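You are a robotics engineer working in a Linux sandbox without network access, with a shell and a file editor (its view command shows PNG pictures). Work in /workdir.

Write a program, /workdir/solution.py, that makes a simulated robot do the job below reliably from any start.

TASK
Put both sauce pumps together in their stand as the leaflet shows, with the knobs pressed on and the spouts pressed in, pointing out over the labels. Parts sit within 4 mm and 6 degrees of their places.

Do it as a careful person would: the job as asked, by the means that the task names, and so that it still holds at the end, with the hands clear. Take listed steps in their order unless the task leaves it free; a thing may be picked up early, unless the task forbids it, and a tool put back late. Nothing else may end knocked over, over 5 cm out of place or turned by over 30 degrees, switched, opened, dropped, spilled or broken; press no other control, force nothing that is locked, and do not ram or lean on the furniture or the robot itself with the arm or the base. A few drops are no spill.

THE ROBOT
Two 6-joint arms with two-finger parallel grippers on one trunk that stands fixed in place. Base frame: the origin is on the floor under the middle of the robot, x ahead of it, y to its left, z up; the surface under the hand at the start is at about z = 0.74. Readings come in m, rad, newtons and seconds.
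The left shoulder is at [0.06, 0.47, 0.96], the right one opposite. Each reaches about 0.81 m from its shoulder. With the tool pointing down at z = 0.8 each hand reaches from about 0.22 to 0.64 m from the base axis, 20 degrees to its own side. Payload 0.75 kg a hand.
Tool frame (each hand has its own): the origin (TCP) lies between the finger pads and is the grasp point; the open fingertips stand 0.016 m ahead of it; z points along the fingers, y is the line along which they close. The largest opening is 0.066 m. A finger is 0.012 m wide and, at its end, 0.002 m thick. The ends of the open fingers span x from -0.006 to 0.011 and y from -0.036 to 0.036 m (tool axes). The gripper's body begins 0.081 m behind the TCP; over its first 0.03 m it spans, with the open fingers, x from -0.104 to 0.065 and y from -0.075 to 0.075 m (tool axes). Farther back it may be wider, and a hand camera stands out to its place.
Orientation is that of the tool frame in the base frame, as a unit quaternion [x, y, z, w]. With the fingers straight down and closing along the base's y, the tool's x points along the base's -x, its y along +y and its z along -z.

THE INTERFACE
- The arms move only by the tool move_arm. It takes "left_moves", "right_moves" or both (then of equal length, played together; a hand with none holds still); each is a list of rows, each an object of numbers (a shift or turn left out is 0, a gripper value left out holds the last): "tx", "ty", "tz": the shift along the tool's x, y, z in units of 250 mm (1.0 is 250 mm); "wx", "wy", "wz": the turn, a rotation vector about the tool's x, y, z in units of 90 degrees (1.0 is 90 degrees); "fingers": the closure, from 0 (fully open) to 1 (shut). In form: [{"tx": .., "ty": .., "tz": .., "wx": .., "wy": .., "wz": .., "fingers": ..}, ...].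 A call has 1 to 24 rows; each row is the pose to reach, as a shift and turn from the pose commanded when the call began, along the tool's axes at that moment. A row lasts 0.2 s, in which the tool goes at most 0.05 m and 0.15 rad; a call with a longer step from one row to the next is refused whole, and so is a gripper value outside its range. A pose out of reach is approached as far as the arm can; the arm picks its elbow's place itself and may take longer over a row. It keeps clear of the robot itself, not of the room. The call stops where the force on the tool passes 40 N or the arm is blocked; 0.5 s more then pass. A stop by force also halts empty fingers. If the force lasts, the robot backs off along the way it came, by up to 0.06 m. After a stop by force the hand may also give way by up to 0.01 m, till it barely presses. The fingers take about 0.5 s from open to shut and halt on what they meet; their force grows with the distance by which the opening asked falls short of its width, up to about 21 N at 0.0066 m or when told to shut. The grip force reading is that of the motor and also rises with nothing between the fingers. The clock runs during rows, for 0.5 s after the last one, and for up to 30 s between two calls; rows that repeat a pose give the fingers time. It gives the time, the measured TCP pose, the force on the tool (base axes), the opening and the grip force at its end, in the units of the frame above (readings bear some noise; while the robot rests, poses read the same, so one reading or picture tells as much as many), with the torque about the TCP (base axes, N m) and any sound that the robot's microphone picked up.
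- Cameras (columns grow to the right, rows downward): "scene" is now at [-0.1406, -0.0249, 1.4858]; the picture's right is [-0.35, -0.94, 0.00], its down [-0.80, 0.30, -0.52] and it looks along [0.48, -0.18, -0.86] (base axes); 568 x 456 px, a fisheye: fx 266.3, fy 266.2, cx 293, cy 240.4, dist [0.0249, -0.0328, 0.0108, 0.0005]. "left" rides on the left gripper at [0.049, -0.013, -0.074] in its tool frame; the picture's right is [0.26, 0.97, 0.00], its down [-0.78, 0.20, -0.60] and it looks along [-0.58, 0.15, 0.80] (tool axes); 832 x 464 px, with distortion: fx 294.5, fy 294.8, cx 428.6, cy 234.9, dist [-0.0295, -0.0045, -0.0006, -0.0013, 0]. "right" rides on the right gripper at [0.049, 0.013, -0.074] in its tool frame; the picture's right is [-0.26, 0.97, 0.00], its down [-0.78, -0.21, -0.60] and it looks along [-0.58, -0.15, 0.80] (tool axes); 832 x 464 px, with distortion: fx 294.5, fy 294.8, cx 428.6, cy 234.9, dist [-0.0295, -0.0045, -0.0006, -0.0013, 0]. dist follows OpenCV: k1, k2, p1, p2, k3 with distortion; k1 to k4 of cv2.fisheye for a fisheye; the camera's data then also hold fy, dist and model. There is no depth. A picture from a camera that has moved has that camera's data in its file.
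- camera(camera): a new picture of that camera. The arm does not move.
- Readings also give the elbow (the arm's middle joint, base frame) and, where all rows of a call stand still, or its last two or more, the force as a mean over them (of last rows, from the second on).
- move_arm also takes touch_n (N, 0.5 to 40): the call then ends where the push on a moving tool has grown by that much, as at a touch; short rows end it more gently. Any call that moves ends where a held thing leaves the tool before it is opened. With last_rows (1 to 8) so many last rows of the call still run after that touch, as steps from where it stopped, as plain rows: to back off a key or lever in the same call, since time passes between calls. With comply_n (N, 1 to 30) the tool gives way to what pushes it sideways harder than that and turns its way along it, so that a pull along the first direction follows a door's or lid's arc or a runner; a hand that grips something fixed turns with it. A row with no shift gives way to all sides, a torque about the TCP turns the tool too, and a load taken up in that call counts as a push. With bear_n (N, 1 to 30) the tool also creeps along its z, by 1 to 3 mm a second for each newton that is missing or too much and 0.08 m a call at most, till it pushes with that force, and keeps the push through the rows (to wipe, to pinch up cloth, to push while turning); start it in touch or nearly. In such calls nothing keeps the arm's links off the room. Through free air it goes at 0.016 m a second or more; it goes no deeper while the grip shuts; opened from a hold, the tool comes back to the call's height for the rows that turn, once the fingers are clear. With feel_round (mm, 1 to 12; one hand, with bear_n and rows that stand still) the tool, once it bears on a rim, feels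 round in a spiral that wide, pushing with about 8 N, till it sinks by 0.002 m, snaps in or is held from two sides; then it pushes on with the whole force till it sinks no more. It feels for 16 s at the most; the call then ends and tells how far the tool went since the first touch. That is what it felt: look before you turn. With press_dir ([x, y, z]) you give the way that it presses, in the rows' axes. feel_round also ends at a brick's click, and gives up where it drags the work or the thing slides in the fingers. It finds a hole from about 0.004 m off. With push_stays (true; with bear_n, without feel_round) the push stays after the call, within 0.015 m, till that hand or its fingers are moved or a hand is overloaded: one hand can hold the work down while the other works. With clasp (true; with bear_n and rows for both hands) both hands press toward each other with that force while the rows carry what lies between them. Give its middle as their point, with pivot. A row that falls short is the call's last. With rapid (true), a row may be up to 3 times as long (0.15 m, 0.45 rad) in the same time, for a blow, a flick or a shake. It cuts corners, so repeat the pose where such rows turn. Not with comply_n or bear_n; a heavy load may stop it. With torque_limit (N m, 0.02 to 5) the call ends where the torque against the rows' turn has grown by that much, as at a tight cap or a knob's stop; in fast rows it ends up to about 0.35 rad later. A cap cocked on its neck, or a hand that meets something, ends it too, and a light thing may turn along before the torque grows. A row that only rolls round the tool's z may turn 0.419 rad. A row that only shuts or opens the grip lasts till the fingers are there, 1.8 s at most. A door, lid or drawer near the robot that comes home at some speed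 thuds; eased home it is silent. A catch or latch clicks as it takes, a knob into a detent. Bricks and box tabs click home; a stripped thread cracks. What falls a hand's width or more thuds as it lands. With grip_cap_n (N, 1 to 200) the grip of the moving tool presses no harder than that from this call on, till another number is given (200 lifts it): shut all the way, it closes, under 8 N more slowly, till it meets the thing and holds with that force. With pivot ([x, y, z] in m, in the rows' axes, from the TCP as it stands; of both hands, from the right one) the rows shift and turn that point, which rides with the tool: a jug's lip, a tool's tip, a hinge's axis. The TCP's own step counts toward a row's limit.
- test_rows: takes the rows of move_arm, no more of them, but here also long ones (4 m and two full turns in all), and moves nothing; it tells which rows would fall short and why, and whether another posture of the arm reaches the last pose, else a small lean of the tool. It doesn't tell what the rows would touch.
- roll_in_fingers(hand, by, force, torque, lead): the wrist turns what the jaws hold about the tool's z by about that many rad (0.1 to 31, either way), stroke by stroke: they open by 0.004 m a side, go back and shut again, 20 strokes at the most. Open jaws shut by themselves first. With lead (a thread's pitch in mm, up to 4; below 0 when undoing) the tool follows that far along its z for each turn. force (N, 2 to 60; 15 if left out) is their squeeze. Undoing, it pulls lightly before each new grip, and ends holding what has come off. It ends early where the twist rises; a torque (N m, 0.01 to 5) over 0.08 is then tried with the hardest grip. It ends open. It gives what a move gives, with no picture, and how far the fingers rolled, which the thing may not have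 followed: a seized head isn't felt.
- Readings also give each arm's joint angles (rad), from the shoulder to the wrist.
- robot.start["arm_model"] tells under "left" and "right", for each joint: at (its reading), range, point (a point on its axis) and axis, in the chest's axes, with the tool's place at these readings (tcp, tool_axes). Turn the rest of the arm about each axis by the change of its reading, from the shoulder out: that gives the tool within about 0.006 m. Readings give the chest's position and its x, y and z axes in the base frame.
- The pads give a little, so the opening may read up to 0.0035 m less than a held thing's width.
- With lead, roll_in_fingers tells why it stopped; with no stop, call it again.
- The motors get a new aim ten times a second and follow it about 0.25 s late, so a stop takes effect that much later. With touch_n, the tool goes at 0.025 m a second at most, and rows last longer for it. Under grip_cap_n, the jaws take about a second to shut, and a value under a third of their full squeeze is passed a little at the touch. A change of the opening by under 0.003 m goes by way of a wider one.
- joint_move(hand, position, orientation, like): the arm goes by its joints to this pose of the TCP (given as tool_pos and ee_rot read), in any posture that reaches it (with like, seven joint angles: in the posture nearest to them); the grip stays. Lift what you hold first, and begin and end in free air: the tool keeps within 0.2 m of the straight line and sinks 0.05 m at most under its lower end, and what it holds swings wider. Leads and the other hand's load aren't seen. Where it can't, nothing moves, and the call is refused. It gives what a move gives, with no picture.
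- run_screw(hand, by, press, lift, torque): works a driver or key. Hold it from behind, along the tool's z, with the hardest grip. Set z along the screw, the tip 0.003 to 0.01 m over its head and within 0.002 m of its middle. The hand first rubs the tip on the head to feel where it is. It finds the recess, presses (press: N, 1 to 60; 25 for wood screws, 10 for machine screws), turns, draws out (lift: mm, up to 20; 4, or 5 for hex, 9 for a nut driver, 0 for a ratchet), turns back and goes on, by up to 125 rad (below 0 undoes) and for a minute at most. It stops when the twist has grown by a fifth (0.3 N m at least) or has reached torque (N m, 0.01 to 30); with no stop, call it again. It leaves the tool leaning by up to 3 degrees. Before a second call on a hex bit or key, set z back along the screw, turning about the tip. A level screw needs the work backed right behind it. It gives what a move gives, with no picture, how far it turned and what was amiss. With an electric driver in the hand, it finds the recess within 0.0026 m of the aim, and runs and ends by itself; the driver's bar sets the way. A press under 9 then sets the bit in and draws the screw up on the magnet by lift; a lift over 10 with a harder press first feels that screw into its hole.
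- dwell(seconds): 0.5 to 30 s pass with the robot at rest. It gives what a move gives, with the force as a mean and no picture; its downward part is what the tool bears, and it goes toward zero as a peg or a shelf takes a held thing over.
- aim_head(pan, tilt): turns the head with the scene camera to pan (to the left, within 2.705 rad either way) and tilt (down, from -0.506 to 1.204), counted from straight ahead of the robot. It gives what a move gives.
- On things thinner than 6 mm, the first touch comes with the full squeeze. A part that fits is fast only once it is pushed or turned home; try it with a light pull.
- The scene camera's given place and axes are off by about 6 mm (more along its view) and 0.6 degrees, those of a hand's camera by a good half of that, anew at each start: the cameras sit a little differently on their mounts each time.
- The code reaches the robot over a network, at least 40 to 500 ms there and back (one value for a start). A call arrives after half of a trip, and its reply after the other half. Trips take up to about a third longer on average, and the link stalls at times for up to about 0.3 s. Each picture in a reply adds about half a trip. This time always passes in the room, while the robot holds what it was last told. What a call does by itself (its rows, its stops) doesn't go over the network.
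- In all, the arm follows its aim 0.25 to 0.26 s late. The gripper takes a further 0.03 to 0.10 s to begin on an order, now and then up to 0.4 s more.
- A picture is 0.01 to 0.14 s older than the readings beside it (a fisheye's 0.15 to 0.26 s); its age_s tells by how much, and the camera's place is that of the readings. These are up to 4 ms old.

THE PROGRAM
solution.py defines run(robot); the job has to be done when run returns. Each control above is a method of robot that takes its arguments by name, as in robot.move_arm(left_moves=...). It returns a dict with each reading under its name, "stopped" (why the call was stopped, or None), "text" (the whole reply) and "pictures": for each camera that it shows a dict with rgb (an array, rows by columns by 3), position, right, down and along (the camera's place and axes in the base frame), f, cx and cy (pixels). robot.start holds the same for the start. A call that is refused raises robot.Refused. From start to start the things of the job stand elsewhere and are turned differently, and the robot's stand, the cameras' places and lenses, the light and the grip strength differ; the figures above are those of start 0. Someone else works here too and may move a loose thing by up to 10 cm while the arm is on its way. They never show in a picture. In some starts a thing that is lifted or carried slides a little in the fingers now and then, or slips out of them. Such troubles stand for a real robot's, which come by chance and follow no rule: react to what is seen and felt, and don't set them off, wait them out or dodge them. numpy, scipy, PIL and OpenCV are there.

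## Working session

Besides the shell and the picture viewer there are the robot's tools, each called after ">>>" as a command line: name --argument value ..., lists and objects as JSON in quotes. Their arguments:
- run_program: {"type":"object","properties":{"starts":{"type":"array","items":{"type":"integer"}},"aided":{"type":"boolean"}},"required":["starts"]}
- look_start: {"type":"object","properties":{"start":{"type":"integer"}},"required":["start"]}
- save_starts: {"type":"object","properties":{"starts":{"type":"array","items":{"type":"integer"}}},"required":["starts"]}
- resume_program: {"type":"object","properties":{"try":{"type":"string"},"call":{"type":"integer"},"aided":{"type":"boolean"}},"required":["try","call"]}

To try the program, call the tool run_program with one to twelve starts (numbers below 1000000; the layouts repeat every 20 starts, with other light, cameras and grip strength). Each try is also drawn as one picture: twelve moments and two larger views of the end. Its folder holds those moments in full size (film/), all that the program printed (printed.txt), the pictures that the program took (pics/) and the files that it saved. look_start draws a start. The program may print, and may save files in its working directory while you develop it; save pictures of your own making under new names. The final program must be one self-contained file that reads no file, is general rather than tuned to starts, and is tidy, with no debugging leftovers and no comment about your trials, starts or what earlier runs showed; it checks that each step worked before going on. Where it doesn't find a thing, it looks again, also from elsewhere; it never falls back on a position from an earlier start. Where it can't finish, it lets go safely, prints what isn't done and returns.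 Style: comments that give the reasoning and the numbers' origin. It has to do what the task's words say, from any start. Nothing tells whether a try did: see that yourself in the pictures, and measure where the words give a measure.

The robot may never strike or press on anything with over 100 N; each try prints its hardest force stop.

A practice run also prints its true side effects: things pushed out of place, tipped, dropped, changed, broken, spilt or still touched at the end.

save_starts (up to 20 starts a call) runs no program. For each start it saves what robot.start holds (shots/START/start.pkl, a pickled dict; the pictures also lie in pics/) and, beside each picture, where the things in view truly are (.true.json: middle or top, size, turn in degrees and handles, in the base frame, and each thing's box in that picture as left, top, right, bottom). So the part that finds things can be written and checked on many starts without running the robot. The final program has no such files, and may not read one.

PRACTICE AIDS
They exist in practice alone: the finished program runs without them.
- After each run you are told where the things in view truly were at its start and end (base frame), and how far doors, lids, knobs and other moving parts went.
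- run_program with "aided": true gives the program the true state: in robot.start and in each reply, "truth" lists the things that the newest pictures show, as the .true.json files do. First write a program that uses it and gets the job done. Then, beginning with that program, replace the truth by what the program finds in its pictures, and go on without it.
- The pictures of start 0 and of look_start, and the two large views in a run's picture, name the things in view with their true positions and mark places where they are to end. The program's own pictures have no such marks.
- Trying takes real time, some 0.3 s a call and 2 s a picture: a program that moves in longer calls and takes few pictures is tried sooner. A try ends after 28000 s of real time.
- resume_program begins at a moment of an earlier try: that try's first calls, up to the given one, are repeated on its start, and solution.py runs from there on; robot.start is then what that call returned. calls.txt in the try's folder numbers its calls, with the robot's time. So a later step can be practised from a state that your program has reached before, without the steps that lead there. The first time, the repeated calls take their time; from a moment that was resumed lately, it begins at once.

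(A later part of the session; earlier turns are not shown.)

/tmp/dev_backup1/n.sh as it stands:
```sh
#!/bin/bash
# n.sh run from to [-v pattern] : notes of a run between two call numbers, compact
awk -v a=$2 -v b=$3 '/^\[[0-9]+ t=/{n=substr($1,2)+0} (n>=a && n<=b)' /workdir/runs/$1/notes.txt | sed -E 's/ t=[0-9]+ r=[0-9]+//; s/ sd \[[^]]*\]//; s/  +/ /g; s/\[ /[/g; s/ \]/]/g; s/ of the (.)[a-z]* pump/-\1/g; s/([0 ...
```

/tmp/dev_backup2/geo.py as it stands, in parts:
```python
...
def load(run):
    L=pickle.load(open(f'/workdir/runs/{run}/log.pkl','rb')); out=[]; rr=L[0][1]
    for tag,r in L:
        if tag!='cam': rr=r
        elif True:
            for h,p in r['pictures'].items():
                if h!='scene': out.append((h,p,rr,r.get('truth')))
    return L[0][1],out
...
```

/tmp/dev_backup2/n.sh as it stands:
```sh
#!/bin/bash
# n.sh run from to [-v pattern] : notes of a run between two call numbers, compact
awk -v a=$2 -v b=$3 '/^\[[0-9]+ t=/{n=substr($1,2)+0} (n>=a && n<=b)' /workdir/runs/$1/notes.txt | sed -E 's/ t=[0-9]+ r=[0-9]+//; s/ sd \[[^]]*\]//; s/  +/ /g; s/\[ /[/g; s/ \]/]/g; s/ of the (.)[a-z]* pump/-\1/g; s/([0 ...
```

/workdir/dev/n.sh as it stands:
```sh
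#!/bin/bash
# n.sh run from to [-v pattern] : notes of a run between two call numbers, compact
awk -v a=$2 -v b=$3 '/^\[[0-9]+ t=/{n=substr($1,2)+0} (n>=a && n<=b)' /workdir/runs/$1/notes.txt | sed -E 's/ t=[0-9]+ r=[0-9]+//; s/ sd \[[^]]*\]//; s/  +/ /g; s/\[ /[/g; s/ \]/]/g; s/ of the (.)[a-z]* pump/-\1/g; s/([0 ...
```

>>> run_program --starts '[4,9]' --aided true

```text
start 4: the program ran to its end; ended at 1159 s after 670 calls; force stops 0; side effects: none; picture: runs/013_start4/film.png
truly, at the start (base frame, m): pump stand middle [0.571, -0.053, 0.765], turned -119.0 degrees; red jar middle [0.66, 0.3, 0.791], turned -90.0 degrees; pump barrel middle [0.685, 0.225, 0.788], turned -90.0 degrees; valve ball middle [0.465, 0.15, 0.762], turned -90.0 degrees; pump spring middle [0.54, 0.15, 0.762], turned -90.0 degrees; red piston middle [0.629, -0.264, 0.784], turned -92.0 degrees; pump lid middle [0.515, 0.3, 0.756], turned -90.0 degrees; yellow jar middle [0.609, -0.413, 0.791], turned -92.0 degrees; pump barrel middle [0.636, -0.339, 0.788], turned -92.0 degrees; valve ball middle [0.419, -0.256, 0.762], turned -92.0 degrees; pump spring middle [0.494, -0.259, 0.762], turned -92.0 degrees; yellow piston middle [0.675, 0.15, 0.784], turned -90.0 degrees; pump lid middle [0.464, -0.408, 0.756], turned -92.0 degrees; pump spout middle [0.579, 0.218, 0.77], turned -90.0 degrees; red knob middle [0.427, -0.325, 0.756], turned -92.0 degrees; pump spout middle [0.53, -0.328, 0.77], turned -92.0 degrees
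truly, at the end (base frame, m): pump stand middle [0.568, -0.075, 0.765], turned -104.0 degrees; red jar middle [0.579, -0.028, 0.795], turned -104.0 degrees; red piston middle [0.578, -0.028, 0.85], turned -55.0 degrees; pump lid middle [0.578, -0.028, 0.848], turned -104.0 degrees; yellow jar middle [0.556, -0.123, 0.795], turned -104.0 degrees; yellow piston middle [0.555, -0.122, 0.85], turned -139.0 degrees; pump lid middle [0.555, -0.122, 0.848], turned -104.0 degrees; pump spout middle [0.53, -0.011, 0.874], turned -117.0 degrees; red knob middle [0.578, -0.028, 0.894], turned -129.0 degrees; pump spout middle [0.504, -0.11, 0.873], turned -104.0 degrees; yellow knob middle [0.555, -0.122, 0.894], turned -79.0 degrees; sauce pump set parts tray middle [0.526, -0.34, 0.762], turned -92.0 degrees; sauce pump set parts tray middle [0.575, 0.231, 0.762], turned -90.0 degrees
Both pumps are together.

start 9: the program ran to its end; ended at 1047 s after 631 calls; force stops 1, the hardest at 40 N; side effects: none; picture: runs/013_start9/film.png
truly, at the start (base frame, m): pump stand middle [0.572, -0.045, 0.765], turned -77.0 degrees; red jar middle [0.66, 0.3, 0.791], turned -90.0 degrees; pump barrel middle [0.685, 0.225, 0.788], turned -90.0 degrees; valve ball middle [0.465, 0.15, 0.762], turned -90.0 degrees; pump spring middle [0.54, 0.15, 0.762], turned -90.0 degrees; red piston middle [0.652, -0.262, 0.784], turned -87.0 degrees; pump lid middle [0.515, 0.3, 0.756], turned -90.0 degrees; yellow jar middle [0.646, -0.412, 0.791], turned -87.0 degrees; pump barrel middle [0.666, -0.336, 0.788], turned -87.0 degrees; valve ball middle [0.443, -0.273, 0.762], turned -87.0 degrees; pump spring middle [0.517, -0.269, 0.762], turned -87.0 degrees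; yellow piston middle [0.675, 0.15, 0.784], turned -90.0 degrees; pump lid middle [0.501, -0.42, 0.756], turned -87.0 degrees; pump spout middle [0.579, 0.218, 0.77], turned -90.0 degrees; red knob middle [0.456, -0.341, 0.756], turned -87.0 degrees; pump spout middle [0.56, -0.335, 0.77], turned -87.0 degrees
truly, at the end (base frame, m): pump stand middle [0.558, -0.042, 0.765], turned -95.0 degrees; red jar middle [0.561, 0.007, 0.795], turned -95.0 degrees; red piston middle [0.561, 0.006, 0.85], turned -59.0 degrees; pump lid middle [0.561, 0.006, 0.848], turned -95.0 degrees; yellow jar middle [0.552, -0.091, 0.795], turned -95.0 degrees; yellow piston middle [0.552, -0.09, 0.85], turned -130.0 degrees; pump lid middle [0.552, -0.09, 0.848], turned -95.0 degrees; pump spout middle [0.508, 0.01, 0.873], turned -95.0 degrees; red knob middle [0.561, 0.006, 0.894], turned 16.0 degrees; pump spout middle [0.5, -0.086, 0.873], turned -95.0 degrees; yellow knob middle [0.552, -0.09, 0.894], turned 169.0 degrees; sauce pump set parts tray middle [0.557, -0.347, 0.762], turned -87.0 degrees; sauce pump set parts tray middle [0.575, 0.23, 0.762], turned -90.0 degrees
Both pumps are together.
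```

```bash
cd /workdir; grep -h -E "TROUBLE|!!!" runs/013_start*/notes.txt | cut -c1-170; dev/n.sh 013_start4 575 9999 'truth|all |saved|reach|grasp|gap|grip|down|seen' | tail -62 | cut -c1-150; python - <<'EOF'
import pickle
L=pickle.load(open('/workdir/runs/013_start4/log.pkl','rb')); last=None
for c in L[480:]:
    T=c[3].get('truth',[]); st=[t for t in T if t['name']=='pump stand']
    if not st: continue
    v=[t['yaw']-st[0]['yaw'] for t in T if 'spout' in t['name'] and t['centre'][2]>.85 and t['centre'][1]>st[0]['centre'][1]]
    if v and (last is None or abs(v[0]-last)>1.5): print(c[0],c[1],list(c[2]),v); last=v[0]
EOF
```

```text
[459 t=739 r=1602] !!! heard: snap
[502 t=816 r=1846] !!! heard: snap
[526 t=861 r=1921] !!! heard: snap
[552 t=908 r=2000] !!! heard: snap
[595 t=971 r=2179] TROUBLE 0 the stand is not where it was
[629 t=1052 r=2357] TROUBLE 1 the stand is not where it was
[249 t=383 r=722] !!! heard: thud
[471 t=746 r=1667] !!! heard: snap
[497 t=793 r=1791] !!! heard: snap
[523 t=840 r=1882] !!! heard: snap
[549 t=887 r=1965] !!! heard: snap
[573 t=927 r=2085] !!! stopped in row 2 (right hand): the force on the tool passed its limit at 40 N (the readings are from after the stop); the commanded pose is now the
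[577 t=933 r=2090] TROUBLE 0 stopped in row 2 (right hand): the force on the tool passed its limit at 40 N (the readings are from after the stop); the commanded pose is n
[578 t=934 r=2091] !!! left hand out of reach, approached as far as the arm can: row 1 (row 1: the arm would meet the robot's body; short by 0.019 m and 0.035 rad)
[612 t=977 r=2215] TROUBLE 1 the stand is not where it was
[612] push right [62.7 0.5 0. 0. 0. -0.5] [-12.2, 5.1, -0.5] [-94.7 0.8 -15.0 -15.3 19.6 -6.1]
[613] push right [57.6 -1.1 0. 0. 0. -2.9] [-14.0, 4.5, -0.3] [-102.2 7.1 -13.0 -23.9 19.3 4.1]
[614] push right [46.6 -2.8 0. 0. 0. -9.0] [-15.5, 0.7, 1.0] [-88.0 16.8 -9.4 -27.4 9.4 4.7]
[615] push right [41.4 -3.9 0. 0. 0. -11.8] [-14.3, 2.0, 2.3] [-94.4 15.1 -12.1 -28.5 3.6 -2.6]
[616] push right [37.3 -6.4 0. 0. 0. -13.8] [-16.1, 1.1, 2.2] [-106.9 15.7 -12.0 -30.9 0.0 3.2]
[617] push right [32.2 -8.9 0. 0. 0. -16.7] [-18.8, 0.0, 2.0] [-107.9 14.7 -19.9 -21.6 4.3 -2.2]
[618] push left [19.2 -3.0 0. 0. 0. -11.7] [-2.0, 2.0, 2.4] [-2.2 15.4 -9.8 -11.8 1.7 7.6]
[619] push right [11.6 -4.4 0. 0. 0. -15.8] [-19.3, -0.8, 2.6] [-96.0 11.7 -17.7 -24.0 -1.2 -5.3]
[629] right hand [2.0 -0.4 -0.2 -0.1 -0.1 0.0] [0.4 867.7]
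[629] left hand [2.3 -0.3 0.6 0.0 0.0 -0.0] [0.4 773.2]
[629] stand [-6.6 -7.0 -0. -0. -0. 9.2] [0.3 490.2]
[629] needed stand [0.2 1020.7]
[629] TROUBLE 1 the stand is not where it was
 File "solution.py", line 1586, in push_stand
 find_slid_stand(bench)
 ~~~~~~~~~~~~~~~^^^^^^^
 File "solution.py", line 1511, in find_slid_stand
 bench.look(arms, bench.stand.at, [bench.stand], {bench.stand: spread(10, 0.0, 0.0, 5)}, (24, 12, 5, 3))
 ~~~~~~~~~~^^^^^^^^^^^^^^^^^^^^^^^^^^^^^^^^^^^^^^^^^^^^^^^^^^^^^^^^^^^^^^^^^^^^^^^^^^^^^^^^^^^^^^^^^^^^^^^
 File "solution.py", line 1018, in look
 raise Missing(thing)
<run_path>.Missing: the stand is not where it was

[634] hunt stand 21 trials [0.5 0.5 0.5 0.5 0.4 0.3 0.2 0.1] [540.7 -73.3 740.] [0. -6.4]
[636] hunt stand 5 trials [0.6 0.6 0.5 0.5 0.2] [542.8 -73.3 740.] [0. -4.4]
[636] push [22.6 20.5 0. 0. 0. -25.3]
[638] left hand [-0.6 0.6 -1.0 0.3 -0.0 0.2] [0.8 299.4]
[638] needed stand [0.8 299.4]
[642] right hand [0.1 -0.7 -0.6 -0.2 -0.0 0.1] [0.7 325.8]
[642] needed stand [0.7 325.8]
[645] push left [22.3 23.7 0. 0. 0. -25.2] [-14.7, 5.9, 2.0] [67.0 20.7 -33.1 4.9 6.4 8.2]
[646] push left [19.1 29.8 0. 0. 0. -22.8] [-18.0, 6.4, 1.5] [78.7 15.6 -27.9 9.2 6.5 13.3]
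[647] push left [15.3 35.5 0. 0. 0. -19.7] [-18.1, 7.5, 1.3] [84.9 16.9 -29.0 13.9 7.0 7.3]
[648] push left [11.2 40.6 0. 0. 0. -16.2] [-16.2, 6.7, 0.9] [89.3 17.6 -32.2 8.9 2.0 9.7]
[658] right hand [1.2 -0.3 0.6 -0.0 0.0 0.1] [0.7 775.1]
[658] left hand [2.1 0.2 1.0 -0.0 0.0 -0.0] [0.7 706.4]
[658] stand [8.7 18.4 0. -0. -0. -0.4] [0.6 606.5]
[658] needed stand [0.7 1115.2]
[658] pushed [2.4 22.1 0. 0. 0. -15.7]
[662] left hand [0.2 -0.1 1.8 0.2 0.3 0.1] [0.7 621.5]
[662] right hand [1.9 -0.2 1.6 0.0 0.3 0.2] [0.7 741.9]
[662] jar-r [-0.1 -0.0 0.2 0.3 0.0 0.2] [0.9 55.]
[662] lid-r [-0.0 -0.0 -0.1 -0.2 0.4 -0.2] [0.7 228.]
[662] spout-r [0.3 -0.1 0.6 -0.0 1.5 -0.5] [0.5 93.4]
[662] knob-r [0.0 0.1 0.2 -0.2 1.0 0.0] [0.8 110.5]
[662] needed stand [0.7 1363.4] jar-r [0.7 514.9] lid-r [0.7 321.4] spout-r [0.5 93.4] knob-r [0.8 110.5]
[662] final jar-r [-0.6 -0.6 0.2 0.3 0. -0.0]
[662] final lid-r [-0.4 -0.6 -0.1 -0.3 0.2 0.0]
[662] final spout-r [0.3 -0.1 0.7 -0.3 1.1 -0.3]
[662] final knob-r [-0.0 0.1 0.2 -0.3 1.1 0.0]
[666] right hand [1.2 -0.0 1.8 -0.1 0.7 -0.2] [0.7 641.7]
[666] left hand [1.9 0.4 0.7 -0.0 0.2 0.1] [0.7 665.8]
[666] jar-y [-0.1 0.6 0.2 -0.2 0.4 -0.6] [0.9 51.]
[666] lid-y [-0.3 -0.3 -0.3 0.2 -0.0 0.2] [0.7 236.]
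[666] spout-y [0.2 -0.1 0.5 -0.7 -0.8 0.0] [0.7 132.0]
[666] knob-y [-0.0 0.0 0.2 0.2 0.9 -0.] [0.8 114.2]
[666] needed stand [0.7 1307.5] jar-y [0.8 564.2] lid-y [0.7 368.0] spout-y [0.7 132.0] knob-y [0.8 114.2]
[666] final jar-y [-0.4 0.7 0.3 -0.3 0.3 -0.4]
[666] final lid-y [-0.6 0.5 -0.1 0.2 0.0 0.5]
[666] final spout-y [0.3 -0.1 0.8 -0.0 -1.4 -0.2]
[666] final knob-y [-0.0 0.0 0.3 0.3 1.1 0.]
[670] cpu 362
481 camera ['camera'] [1.0]
584 move_arm ['left_moves'] [-13.0]
```

```bash
cd /workdir; wc -l dev/*.py solution.py; cat dev/h_work.py
```

```text
    73 dev/a_head.py
    70 dev/b_mesh.py
    71 dev/base.py
    17 dev/build.py
   139 dev/c_parts.py
    12 dev/crop.py
   290 dev/d_vis.py
    29 dev/dbg.py
     7 dev/dump.py
    32 dev/e1.py
    34 dev/e2.py
    56 dev/e3.py
   273 dev/e_arm.py
   220 dev/f_bench.py
    32 dev/fingerfit.py
   239 dev/g_plan.py
   152 dev/geo.py
   540 dev/h_work.py
    69 dev/hook.py
    90 dev/looks.py
    14 dev/mont.py
    27 dev/replay.py
    50 dev/t1.py
    16 dev/t2.py
  1959 solution.py
  4511 total
# ---------------------------------------------------------------------------
# Getting about, and finding things again.
# ---------------------------------------------------------------------------

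def travel(bench, arm, goal):
    """Go to a pose by a clear way."""
    way = Room(bench, arm).route(goal, 15 * MM) or Room(bench, arm).route(goal, 8 * MM)
    if way is None:
        make_room(bench, arm)
        way = Room(bench, arm).route(goal, 8 * MM) or Room(bench, arm).route(goal, 4 * MM)
    if way is None:
        raise Trouble(f"the {arm.side} hand finds no clear way")
    arm.move(*way)


def parking(arm):
    return pose(arm.shoulder + [0.3, -0.15 * arm.outward, 0.04], tool_axes(0, 0))


def make_room(bench, arm):
    """Park the other hand, if it is empty and can get away."""
    other = bench.other(arm)
    note('making room')  # dev
    way = Room(bench, other).route(parking(other), 5 * MM)
    if way is not None and other.held is None:
        other.move(*way)


def withdraw(bench, arm):
    """Stop pushing, and go straight up till the hand and its load are clear of everything."""
    arm.relax()
    for _ in range(5):
        if Room(bench, arm, other_poses=[]).clearance(arm.tool.T, arm.gap, arm.held) < 10 * MM:
            arm.lift(0.03)


def watch(bench, arms, point, slope=28 * DEG, distance=0.3, other_poses=None):
    """Send the best placed of these hands where its camera sees a point; return that arm."""
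    _, goal, arm = min((plan_watch(bench, arm, point, slope, distance, other_poses) + (arm,) for arm in arms),
                       key=lambda plan: plan[0])
    if goal is None:
        make_room(bench, arm)
        goal = plan_watch(bench, arm, point, slope, distance)[1]
    if goal is None:
        raise Trouble("no hand finds a place to watch from")
    if span(arm.tool.T, goal) > 0.015:
        travel(bench, arm, goal)
    if arm.opening < OPEN:
        arm.fingers(OPEN)
    return arm


def watch_both(bench, point):
    """Both hands see a point from the side; the nearer one backs off first."""
    return [watch(bench, [arm], point) for arm in sorted(bench.idle(), key=lambda arm: norm(arm.tool.at - point))]


def well(bench, part):
    """The middle of the mouth of the jar that a part goes into."""
    return apply(bench.stand.T, bench.parts["jar", part.side].seat[:3, 3]) + UP * 0.1


def find_stand(bench):
    """Find the stand after it has moved: from the head, else with a hand from above."""
    stand = bench.stand
    for arm in bench.idle():
        travel(bench, arm, parking(arm))
    for arm in [None] + bench.idle():
        if arm is not None:
            watch(bench, [arm], stand.at, 55 * DEG, 0.36)
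        if bench.find_stand(bench.scene_view() if arm is None else arm.view()):
            # The head's picture is coarse, and a hand's shows only a part of the table well.
            arm = watch(bench, bench.idle(), stand.at + UP * 0.05, 55 * DEG)
            trials = [stand.T @ pose(yaw=yaw) for yaw in np.arange(-6, 7, 3) * DEG]
            shifts = grid((0.03, 0.003), (0.03, 0.003), (0, 1))
            if bench.hunt([arm.view()], stand, trials, shifts, spread(3, 0.01, 0.01, 3)):
                return True
    return False


def floor_under(bench, point):
    """The point of the table, or of a tray's floor 4 mm above it, under a point."""
    inside = [(np.abs(apply(inv(tray.T), point) - tray.mesh.middle)[:2] < [0.162, 0.132]).all()
              for tray in bench.trays.values()]
    return np.r_[point[:2], TABLE + 4 * MM * any(inside)]


def find_at_seat(bench, part):
    """Find a part in its seat, or stuck on the way into it."""
    arms = [watch(bench, [arm], well(bench, part), 40 * DEG) for arm in bench.idle()]
    bench.look(arms, well(bench, part), [bench.stand])
    part.rest_on(part.base)
    trials = [part.base.T @ nudged(part.seat, np.r_[UP * rise, tilt, 0])
              for rise in np.arange(0, part.gates[0].rise() + 0.01, 0.02) for tilt in grid(*[(7 * DEG, 6.99 * DEG)] * 2)]
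    shifts = grid((0.006, 0.002), (0.006, 0.002), (0.01, 0.002))
    return bench.hunt(bench.views, part, trials, shifts, spread(2, 2, 4, 4))


def find_part(bench, part):
    """Find a part that has slipped or been moved: near where it was, then all over the table."""
    last = floor_under(bench, apply(part.T, part.mesh.middle))
    middle = (bench.trays["left"].at + bench.trays["right"].at) / 2
    if norm((last - well(bench, part))[:2]) < 0.06 and find_at_seat(bench, part):
        return True
    part.rest_on(None)
    for centre, reach in [(last, 0), (last, 0.12), (part.tray.at, 0.16), (middle, 0.16),
                          (2 * middle - part.tray.at, 0.16), (middle - [0.15, 0, 0], 0.16)]:
        for slope in (65 * DEG, 45 * DEG):
            arm = watch(bench, bench.idle(), centre + UP * 0.02, slope, 0.24 + 0.6 * reach)
            bench.look([arm], centre)
            # Within a tile of 80 mm, a part shows much the same edges.
            tiles = [floor_under(bench, centre + shift) for shift in grid((reach, 0.0799), (reach, 0.0799), (0, 1))]
            for attitudes, step in (([np.eye(3)], 15 if part.facts.turns else 360), (part.facts.lies, 15)):
                trials = [T for tile in tiles for T in resting(part, tile, attitudes, step)]
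                if trials and bench.hunt(bench.views, part, trials, grid((0.044, 0.002), (0.044, 0.002), (0, 1)),
                                         spread(2, 1.5, 3, 6)):
                    part.doubt = spread(2, 1, 2, 3)
                    return True
    return False


def find_in_fingers(bench, part):
    """Find a held part that has slid along the pads or swung about the line between them."""
    grip = part.parent
    bench.look(list(bench.arms.values()), grip.at)
    trials = [grip.T @ pose(axes=turn([0, swing, 0])) @ part.local for swing in np.arange(-120, 121, 5) * DEG]
    shifts = grid((0.016, 0.001), (0, 1), (0.02, 0.001)) @ grip.T[:3, :3].T
    return bench.hunt(bench.views, part, trials, shifts, spread(1.5, 1.5, 3, 3))


def recover(bench):
    """After a mishap: get the hands clear and find what has gone missing."""
    for arm in bench.arms.values():
        withdraw(bench, arm)
    if bench.stand.lost:
        if not find_stand(bench):
            raise Trouble("the stand is not to be found")
        bench.stand.lost = False
        if not any(part.parent is bench.stand for part in bench.parts.values()):
            pull_stand(bench)
    for part in bench.parts.values():
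        arm = bench.holder(part)
        if part.lost and arm and not find_in_fingers(bench, part):
            put_aside(bench, arm)
        if part.lost and not bench.holder(part) and not find_part(bench, part):
            raise Trouble(f"the {part.name} is not to be found")
        part.lost = False


def persist(bench, step, *arguments):
    """Do a step; after a mishap, take stock and do it again from where things then are."""
    for attempt in range(8):
        try:
            if attempt:
                recover(bench)
            return step(bench, *arguments)
        except Trouble as trouble:
            note('TROUBLE', attempt, trouble)  # dev
            note(traceback.format_exc(-3)); truth_now(bench)  # dev
            if isinstance(trouble, Missing):
                trouble.thing.lost = True
            elif attempt > 4:
                raise
    raise Trouble("things keep going missing")


# ---------------------------------------------------------------------------
# The stand. Where it is set out, the arms reach it only at full stretch, so it
# is drawn near for the work and pushed back afterward.
# ---------------------------------------------------------------------------

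def work_place(bench):
    """Where both hands reach both wells nearly upright: midway between the trays, near the robot."""
    corners = [apply(tray.T, [-0.12, -0.13 * bench.arms[side].outward, 0]) for side, tray in bench.trays.items()]
    return pose((0.40, (corners[0][1] + corners[1][1]) / 2, TABLE))


def near_enough(T, goal, distance, angle):
    off = twist_between(T, goal)
    return norm(off[:2]) < distance and abs(off[5]) < angle


def drag(bench, arm, goal):
    """Slide the pinched stand over the table.

    It slides at about 17 N, and at 13 N with some of its weight taken off.
    Each step keeps the lead that the last one needed."""
    stand, lead = bench.stand, None
    most = np.array([0.02, 0.008, 0, 0, 0, 5 * DEG])
    for _ in range(25):
        if near_enough(stand.T, goal, 8 * MM, 3 * DEG):
            break
        step = np.clip(twist_between(stand.T, goal), -most, most)
        lead = arm.lead_for(11 * unit(step[:3]) + 6 * UP, step) if lead is None else arm.lead()
        arm.strive(nudged(stand.T, step) @ inv(stand.local), lead)
        note('  pull', tw(twist_between(stand.T, goal)), arm.reply[arm.side + '_ft_force'], arm.lead() * 1000)  # dev


def find_slid_stand(bench):
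    """Look where the stand has got to; it may have slipped in the fingers by a centimetre or two."""
    arms = watch_both(bench, bench.stand.at + UP * 0.11)
    bench.look(arms, bench.stand.at, [bench.stand], {bench.stand: spread(10, 0.01, 0.01, 5)}, (24, 12, 5, 3))


def pull_stand(bench):
    """Draw the stand to the work place by the wall between its wells."""
    stand, goal = bench.stand, work_place(bench)
    note('stand off', tw(twist_between(stand.T, goal)))  # dev
    if near_enough(stand.T, goal, 0.02, 8 * DEG):
        return
    arm, hold = plan_pull(bench)
    travel(bench, arm, arm.within_reach(backed(stand.T @ hold, 0.08)))
    bench.look([arm], stand.at, [stand], {stand: 3 * LEVEL})
    arm.opening = OPEN
    arm.move(shifted(stand.T @ hold, UP * 0.03))
    bench.look([arm], stand.at, [stand])
    arm.reach(stand.T @ hold, aside=3 * MM, height=3 * MM)
    arm.fingers(0)
    note('gap', arm.gap)  # dev
    stand.rest_on(arm.tool)
    try:
        # The wall is 42 mm thick, and more across where it is pinched askew.
        if not 0.036 < arm.gap < 0.06:
            raise Missing(stand)
        drag(bench, arm, goal)
    finally:
        stand.rest_on(None)
        stand.T = pose((*stand.at[:2], TABLE), yaw=yaw_of(stand.T))
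        arm.relax()
        arm.fingers(OPEN)
        arm.lift(0.04)
    find_slid_stand(bench)
    if not near_enough(stand.T, goal, 0.02, 8 * DEG):
        raise Trouble("the stand is not at the work place")


def push_stand(bench, home):
    """Walk the stand back to its place with shut fingertips on both ends of its front, in turn."""
    stand, arms = bench.stand, list(bench.arms.values())
    note('push', tw(twist_between(stand.T, home)))  # dev
    if near_enough(stand.T, home, 0.04, 25 * DEG):
        return
    tip = CORNERS.mean(0)
    for arm in arms:
        # Leaning so, the hands stay 15 mm from the spouts and 35 mm from each other.
        axes = tool_axes(-7 * DEG * arm.outward, 38 * DEG)
        touch = stand.T @ pose(np.array([-66, 87 * arm.outward, 32]) * MM - axes @ tip, axes)
        travel(bench, arm, shifted(touch, -0.025 * stand.T[:3, 0]))
        bench.look([arm], stand.at, [stand])
        arm.fingers(0)
        arm.move(touch, step=0.01, free=False)
    start, first = stand.T, [arm.tool.T for arm in arms]
    ends = [apply(T, tip) for T in first]
    leads = [arm.lead_for(7 * start[:3, 0], np.r_[0.01 * start[:3, 0], 0, 0, 0]) for arm in arms]
    try:
        for _ in range(50):
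            way = (home[:3, 3] - stand.at)[:2]
            if way[0] < 0.012 and near_enough(stand.T, home, 1, 20 * DEG) or way[0] < -0.02:
                break
            # Head for the place, and toward the end turn to within 15 degrees of how it stood.
            heading = (np.clip(np.arctan2(way[1], way[0]), -12 * DEG, 12 * DEG) if way[0] > 0.045
                       else np.clip(0, yaw_of(home) - 15 * DEG, yaw_of(home) + 15 * DEG))
            k = int(yaw_of(stand.T) < heading)  # a push on the right end turns it to the left
            arm = arms[k]
            goal = pose((*(arm.tool.at + 0.012 * stand.T[:3, 0])[:2], first[k][2, 3]), first[k][:3, :3])
            arm.strive(goal, leads[k])
            leads[k] = arm.lead()
            arms[1 - k].read(arm.reply)
            now = [apply(arm.tool.T, tip) for arm in arms]
            yaw = wrap(np.arctan2(*(now[0] - now[1])[1::-1]) - np.arctan2(*(ends[0] - ends[1])[1::-1]))
            stand.T = pose(np.mean(now, 0) * [1, 1, 0], yaw=yaw) @ shifted(start, -np.mean(ends, 0) * [1, 1, 0])
            note('  push', arm.side, tw(twist_between(stand.T, home)), arm.reply[arm.side + '_ft_force'], arm.lead() * 1000)  # dev
    finally:
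        for arm in arms:
            arm.relax()
            arm.move(shifted(arm.tool.T, -0.03 * stand.T[:3, 0]))
    find_slid_stand(bench)
    note('pushed', tw(twist_between(stand.T, home)))  # dev
    if not near_enough(stand.T, home, 0.04, 25 * DEG):
        raise Trouble("the stand is not back in its place")


# ---------------------------------------------------------------------------
# The parts.
# ---------------------------------------------------------------------------

# A held part mostly slides along the pads and swings about the line between them.
SLIDING = np.array([2 * MM, 0.8 * MM, 2 * MM, 1 * DEG, 3 * DEG, 1 * DEG])


def take(bench, arm, part, hold):
    """Pick a part up, and lift it clear of what is round it."""
    travel(bench, arm, arm.within_reach(backed(part.T @ hold, 0.06)))
    bench.look([arm], part.at, [part], {part: part.doubt})
    arm.opening = min(OPEN, part.facts.width + PARTING + 6 * MM)
    arm.move(arm.within_reach(backed(part.T @ hold, 0.02)))
    bench.look([arm], part.at, [part], {part: part.doubt})
    arm.reach(part.T @ hold, aside=2 * MM, height=1.5 * MM)
    note('at grasp', tw(twist_between(part.T @ hold, arm.tool.T)))  # dev
    arm.fingers(0)
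    note('gap', arm.gap, 'moved', tw(twist_between(part.T @ hold, arm.tool.T)))  # dev
    # The pads give, so the opening reads about 1 mm less than the part is wide.
    if abs(arm.gap - part.facts.width + 1 * MM) > 3 * MM:
        arm.fingers(max(arm.gap, part.facts.width) + PARTING)
        raise Missing(part)
    # A part that lay may swing down as it is lifted; one that is stuck in its seat has to leave it.
    lay = not part.upright()
    rise = 0.09 if lay else 0.035
    if part.parent is part.base:
        rise = max(rise, part.gates[0].rise() + 0.02)
    part.rest_on(Thing("grip", None, pose(PAD), arm.tool))
    # The fingers have centred the part between them.
    off = apply(inv(arm.tool.T) @ part.T, UP * part.facts.grip)[1]
    part.local = shifted(part.local, [0, -off, 0])
    arm.held = part
    arm.lift(rise)
    note('lifted, gap', arm.gap)  # dev
    if lay:
        bench.look([arm], part.at, [part], {part.parent: SLIDING})


def let_go(arm, parent):
    """Open the fingers a little and draw them off upward."""
    part, arm.held = arm.held, None
    part.rest_on(parent)
    arm.fingers(part.facts.width + PARTING)
    arm.lift(0.04)


def set_down(bench, arm, above, floor):
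    """Take the tool to a pose above the table, then down to the height `floor` or till its load rests."""
    travel(bench, arm, above)
    bench.look([arm], floor_under(bench, arm.tool.at))
    arm.lower(shifted(above, UP * (floor - above[2, 3])), 8 * MM)
    arm.relax()
    let_go(arm, None)


def put_aside(bench, arm):
    """Put the held part on the free strip of table, however it hangs in the fingers."""
    tray = bench.trays[arm.side]
    set_down(bench, arm, pose((tray.at[0] - 0.25, tray.at[1], TABLE + 0.12), tool_axes(0, 0)), TABLE + 0.018)


def turn_over(bench, part):
    """Put a part down where, and so that, a hand can take it better."""
    plan = plan_standing(bench, part) or plan_laying(bench, part)
    if plan is not None:
        arm, hold, goal = plan
        note('turn over', arm.side, goal[:3, 3], np.degrees([tilt_of(goal), yaw_of(goal), np.pi - tilt_of(part.T @ hold), np.pi - tilt_of(goal @ hold)]))  # dev
        if arm.held is None:
            take(bench, arm, part, hold)
        T = goal @ inv(part.T) @ arm.tool.T
        # The goal is 3.5 mm above the table; aimed 1.5 mm too deep, the part is set down lightly.
        set_down(bench, arm, shifted(T, UP * 0.02), T[2, 3] - 5 * MM)
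    elif bench.holder(part):
        put_aside(bench, bench.holder(part))
    else:
        raise Trouble(f"no hand can take the {part.name}")


class Fitting:
    """A held part on its way to its seat, with the other hand's camera watching."""

    def __init__(self, bench, arm, spin):
        self.bench, self.arm, self.part, self.spin = bench, arm, arm.held, spin

    def offset(self, gate):
        """From the gate to the point of the part that has to pass it."""
        return apply(self.part.T, gate.own) - gate.at()

    def tool_at(self, gate, height):
        """The tool's pose with the part square to its seat and at a height over the gate."""
        axes = self.part.base.T[:3, :3] @ turn(UP * self.spin)
        return pose(gate.at() + axes[:, 2] * height - axes @ gate.own, axes) @ inv(self.part.T) @ self.arm.tool.T

    def look(self, gate):
        bench, part = self.bench, self.part
        bench.look([self.arm, bench.other(self.arm)], gate.at(), [bench.stand, part], {part.parent: SLIDING}, (16, 7, 3))
        if not part.facts.turns:
            self.spin = yaw_of(inv(part.base.T) @ part.T)
        note('  seen', self.offset(gate) * 1000, tw(twist_between(part.base.T @ pose(yaw=self.spin), part.T))[3:], 'pad', apply(inv(part.T) @ self.arm.tool.T, PAD) * 1000)  # dev

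    def press(self):
        """Push harder and harder till the part snaps home, as it does at 5 to 18 N."""
        arm = self.arm
        for force in range(7, 27, 3):
            if arm.snapped:
                break
            arm.aim([arm.q + arm.lead_for(-UP * force)] * 3)
            note('  press', force, self.offset(self.part.gates[-1]) * 1000, arm.force())  # dev

    def enter(self, gate):
        """Take the part through a gate, and from the last one on to its seat.

        Where it lands on the rim, it is drawn back and lined up again."""
        arm, facts, last = self.arm, self.part.facts, gate is self.part.gates[-1]
        depth = gate.rise() - facts.drop if last else 9 * MM
        # Aimed 2 mm too deep, a part is set down with about 2 N.
        deepest = depth + 2 * MM * (last and not facts.drop)
        for _ in range(4):
            arm.lower(self.tool_at(gate, 7 * MM), 0.018)
            self.look(gate)
            arm.lower(self.tool_at(gate, -min(deepest, 7 * MM)), 7 * MM)
            if deepest > 8 * MM and self.offset(gate)[2] < -3 * MM and not arm.snapped:
                arm.lower(self.tool_at(gate, -deepest), 0.012)
            if facts.snaps and self.offset(gate)[2] < -1.5 * MM:
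                self.press()
            arm.relax()
            if arm.snapped:
                return
            self.look(gate)
            off = self.offset(gate) + UP * depth
            slack = 1 * MM if facts.snaps else 2.5 * MM if last else 5 * MM
            if norm(off[:2]) < 3 * MM and abs(off[2]) < slack:
                return
        raise Trouble(f"the {self.part.name} does not enter the {gate.thing.name}")

    def carry_out(self):
        bench, arm, part, first = self.bench, self.arm, self.part, self.part.gates[0]
        travel(bench, arm, self.tool_at(first, 0.025))
        self.look(first)
        arm.snapped = False
        for gate in part.gates:
            self.enter(gate)
        note('  above seat', (part.at - apply(part.base.T, part.seat[:3, 3])) * 1000)  # dev
        part.snapped = arm.snapped
        part.T = part.base.T @ part.seat
        let_go(arm, part.base)


def misplaced(part):
    """Whether a part is off its seat by more than the task's 4 mm and 6 degrees, less a margin."""
    off = twist_between(part.seat, part.local)
    return norm(off[:3]) > 3 * MM or norm(off[3:] * [1, 1, part.facts.turns > 0]) > 5 * DEG


def inspect(bench, part):
    """See that a part sits in its place: from the side, or down the barrel if it is hidden in it."""
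    if part.facts.drop:
        mouth = part.gates[0].at()
        arm = watch(bench, bench.idle(), mouth, 90 * DEG, 0.18)
        bench.look([arm], mouth, [bench.stand])
        return
    arms = watch_both(bench, well(bench, part))
    part.doubt = spread(1.5, 2, 2, 2 if part.facts.turns else 0.01)
    bench.look(arms, well(bench, part), [bench.stand, part], {part: part.doubt, bench.stand: LEVEL})
    note('  placed', tw(twist_between(part.seat, part.local)))  # dev
    if misplaced(part) and not part.snapped:
        raise Trouble(f"the {part.name} does not sit right")
    if part.kind == 'barrel': mouth = apply(part.T, UP * 0.088); bench.look([watch(bench, bench.idle(), mouth, 90 * DEG, 0.18)], mouth, [bench.stand])  # dev


def assemble(bench, part):
    """Bring a part from where it is to its place."""
    note('=====', part.name)  # dev
    if part.parent is not part.base or misplaced(part) and not part.snapped:
        plan = plan_fitting(bench, part)
        if plan is None:
            turn_over(bench, part)
            raise Missing(part)
        arm, hold, goal = plan
        note('plan', arm.side, 'lean', np.degrees(np.arccos(-hold[2, 2])).round(), arm.inverse(part.T @ hold), arm.inverse(goal @ hold))  # dev
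        rises = np.linspace(0, part.gates[0].rise() + 0.05 - part.facts.drop, 4)
        watch(bench, [bench.other(arm)], well(bench, part),
              other_poses=[arm.tool.T] + [shifted(goal @ hold, UP * rise) for rise in rises])
        if arm.held is None:
            take(bench, arm, part, hold)
        Fitting(bench, arm, yaw_of(inv(part.base.T) @ goal)).carry_out()
    inspect(bench, part)
    truth_now(bench)  # dev
    part.done = True
    save(bench)  # dev


# ---------------------------------------------------------------------------
# The job.
# ---------------------------------------------------------------------------

def get_bearings(bench):
    """Survey the bench; if something does not show, look from elsewhere."""
    for aside in (0, 0.04, -0.04):
        try:
            return bench.survey(aside)
        except (Trouble, bench.robot.Refused) as trouble:
            note('TROUBLE survey', trouble)  # dev
            last = trouble
    raise last


def check_pumps(bench):
    """Look at both pumps once more, with every part that shows free to be out of its place."""
    for side in COLOURS:
        parts = [part for part in bench.parts.values() if part.side == side and part.kind in ("jar", "lid", "spout", "knob")]
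        arms = watch_both(bench, well(bench, parts[0]))
        bench.look(arms, well(bench, parts[0]), [bench.stand, *parts], {part: part.doubt for part in parts})
        for part in parts:
            note('  final', part.name, tw(twist_between(part.seat, part.local)))  # dev
            part.done = not misplaced(part)


def stand_down(bench):
    """Put down what a hand still holds, and take both hands away."""
    for arm in bench.arms.values():
        try:
            withdraw(bench, arm)
            if arm.held is not None:
                put_aside(bench, arm)
            travel(bench, arm, parking(arm))
        except (Trouble, bench.robot.Refused) as trouble:
            print(f"The {arm.side} hand is not parked: {trouble}.")


def attempt(bench, step, *arguments):
    """A step that the job can go on without."""
    try:
        persist(bench, step, *arguments)
    except Trouble as trouble:
        print(f"Going on, though {trouble}.")
        recover(bench)


def run(robot):
    bench = Bench(robot)
    try:
        if not restore(bench): get_bearings(bench); bench.home = bench.stand.T; attempt(bench, pull_stand)  # dev
        home = bench.home; save(bench)  # dev
        #final get_bearings(bench)
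        #final home = bench.stand.T
        #final attempt(bench, pull_stand)
        for part in bench.parts.values():
            if part.done: continue  # dev
            persist(bench, assemble, part)
        attempt(bench, push_stand, home)
        persist(bench, check_pumps)
    except (Trouble, robot.Refused) as trouble:
        print(f"Stopped: {trouble}.")
    stand_down(bench)
    left = [part.name for part in bench.parts.values() if not part.done]
    print("Not in place: " + ", ".join(left) + "." if left else "Both pumps are together.")
```

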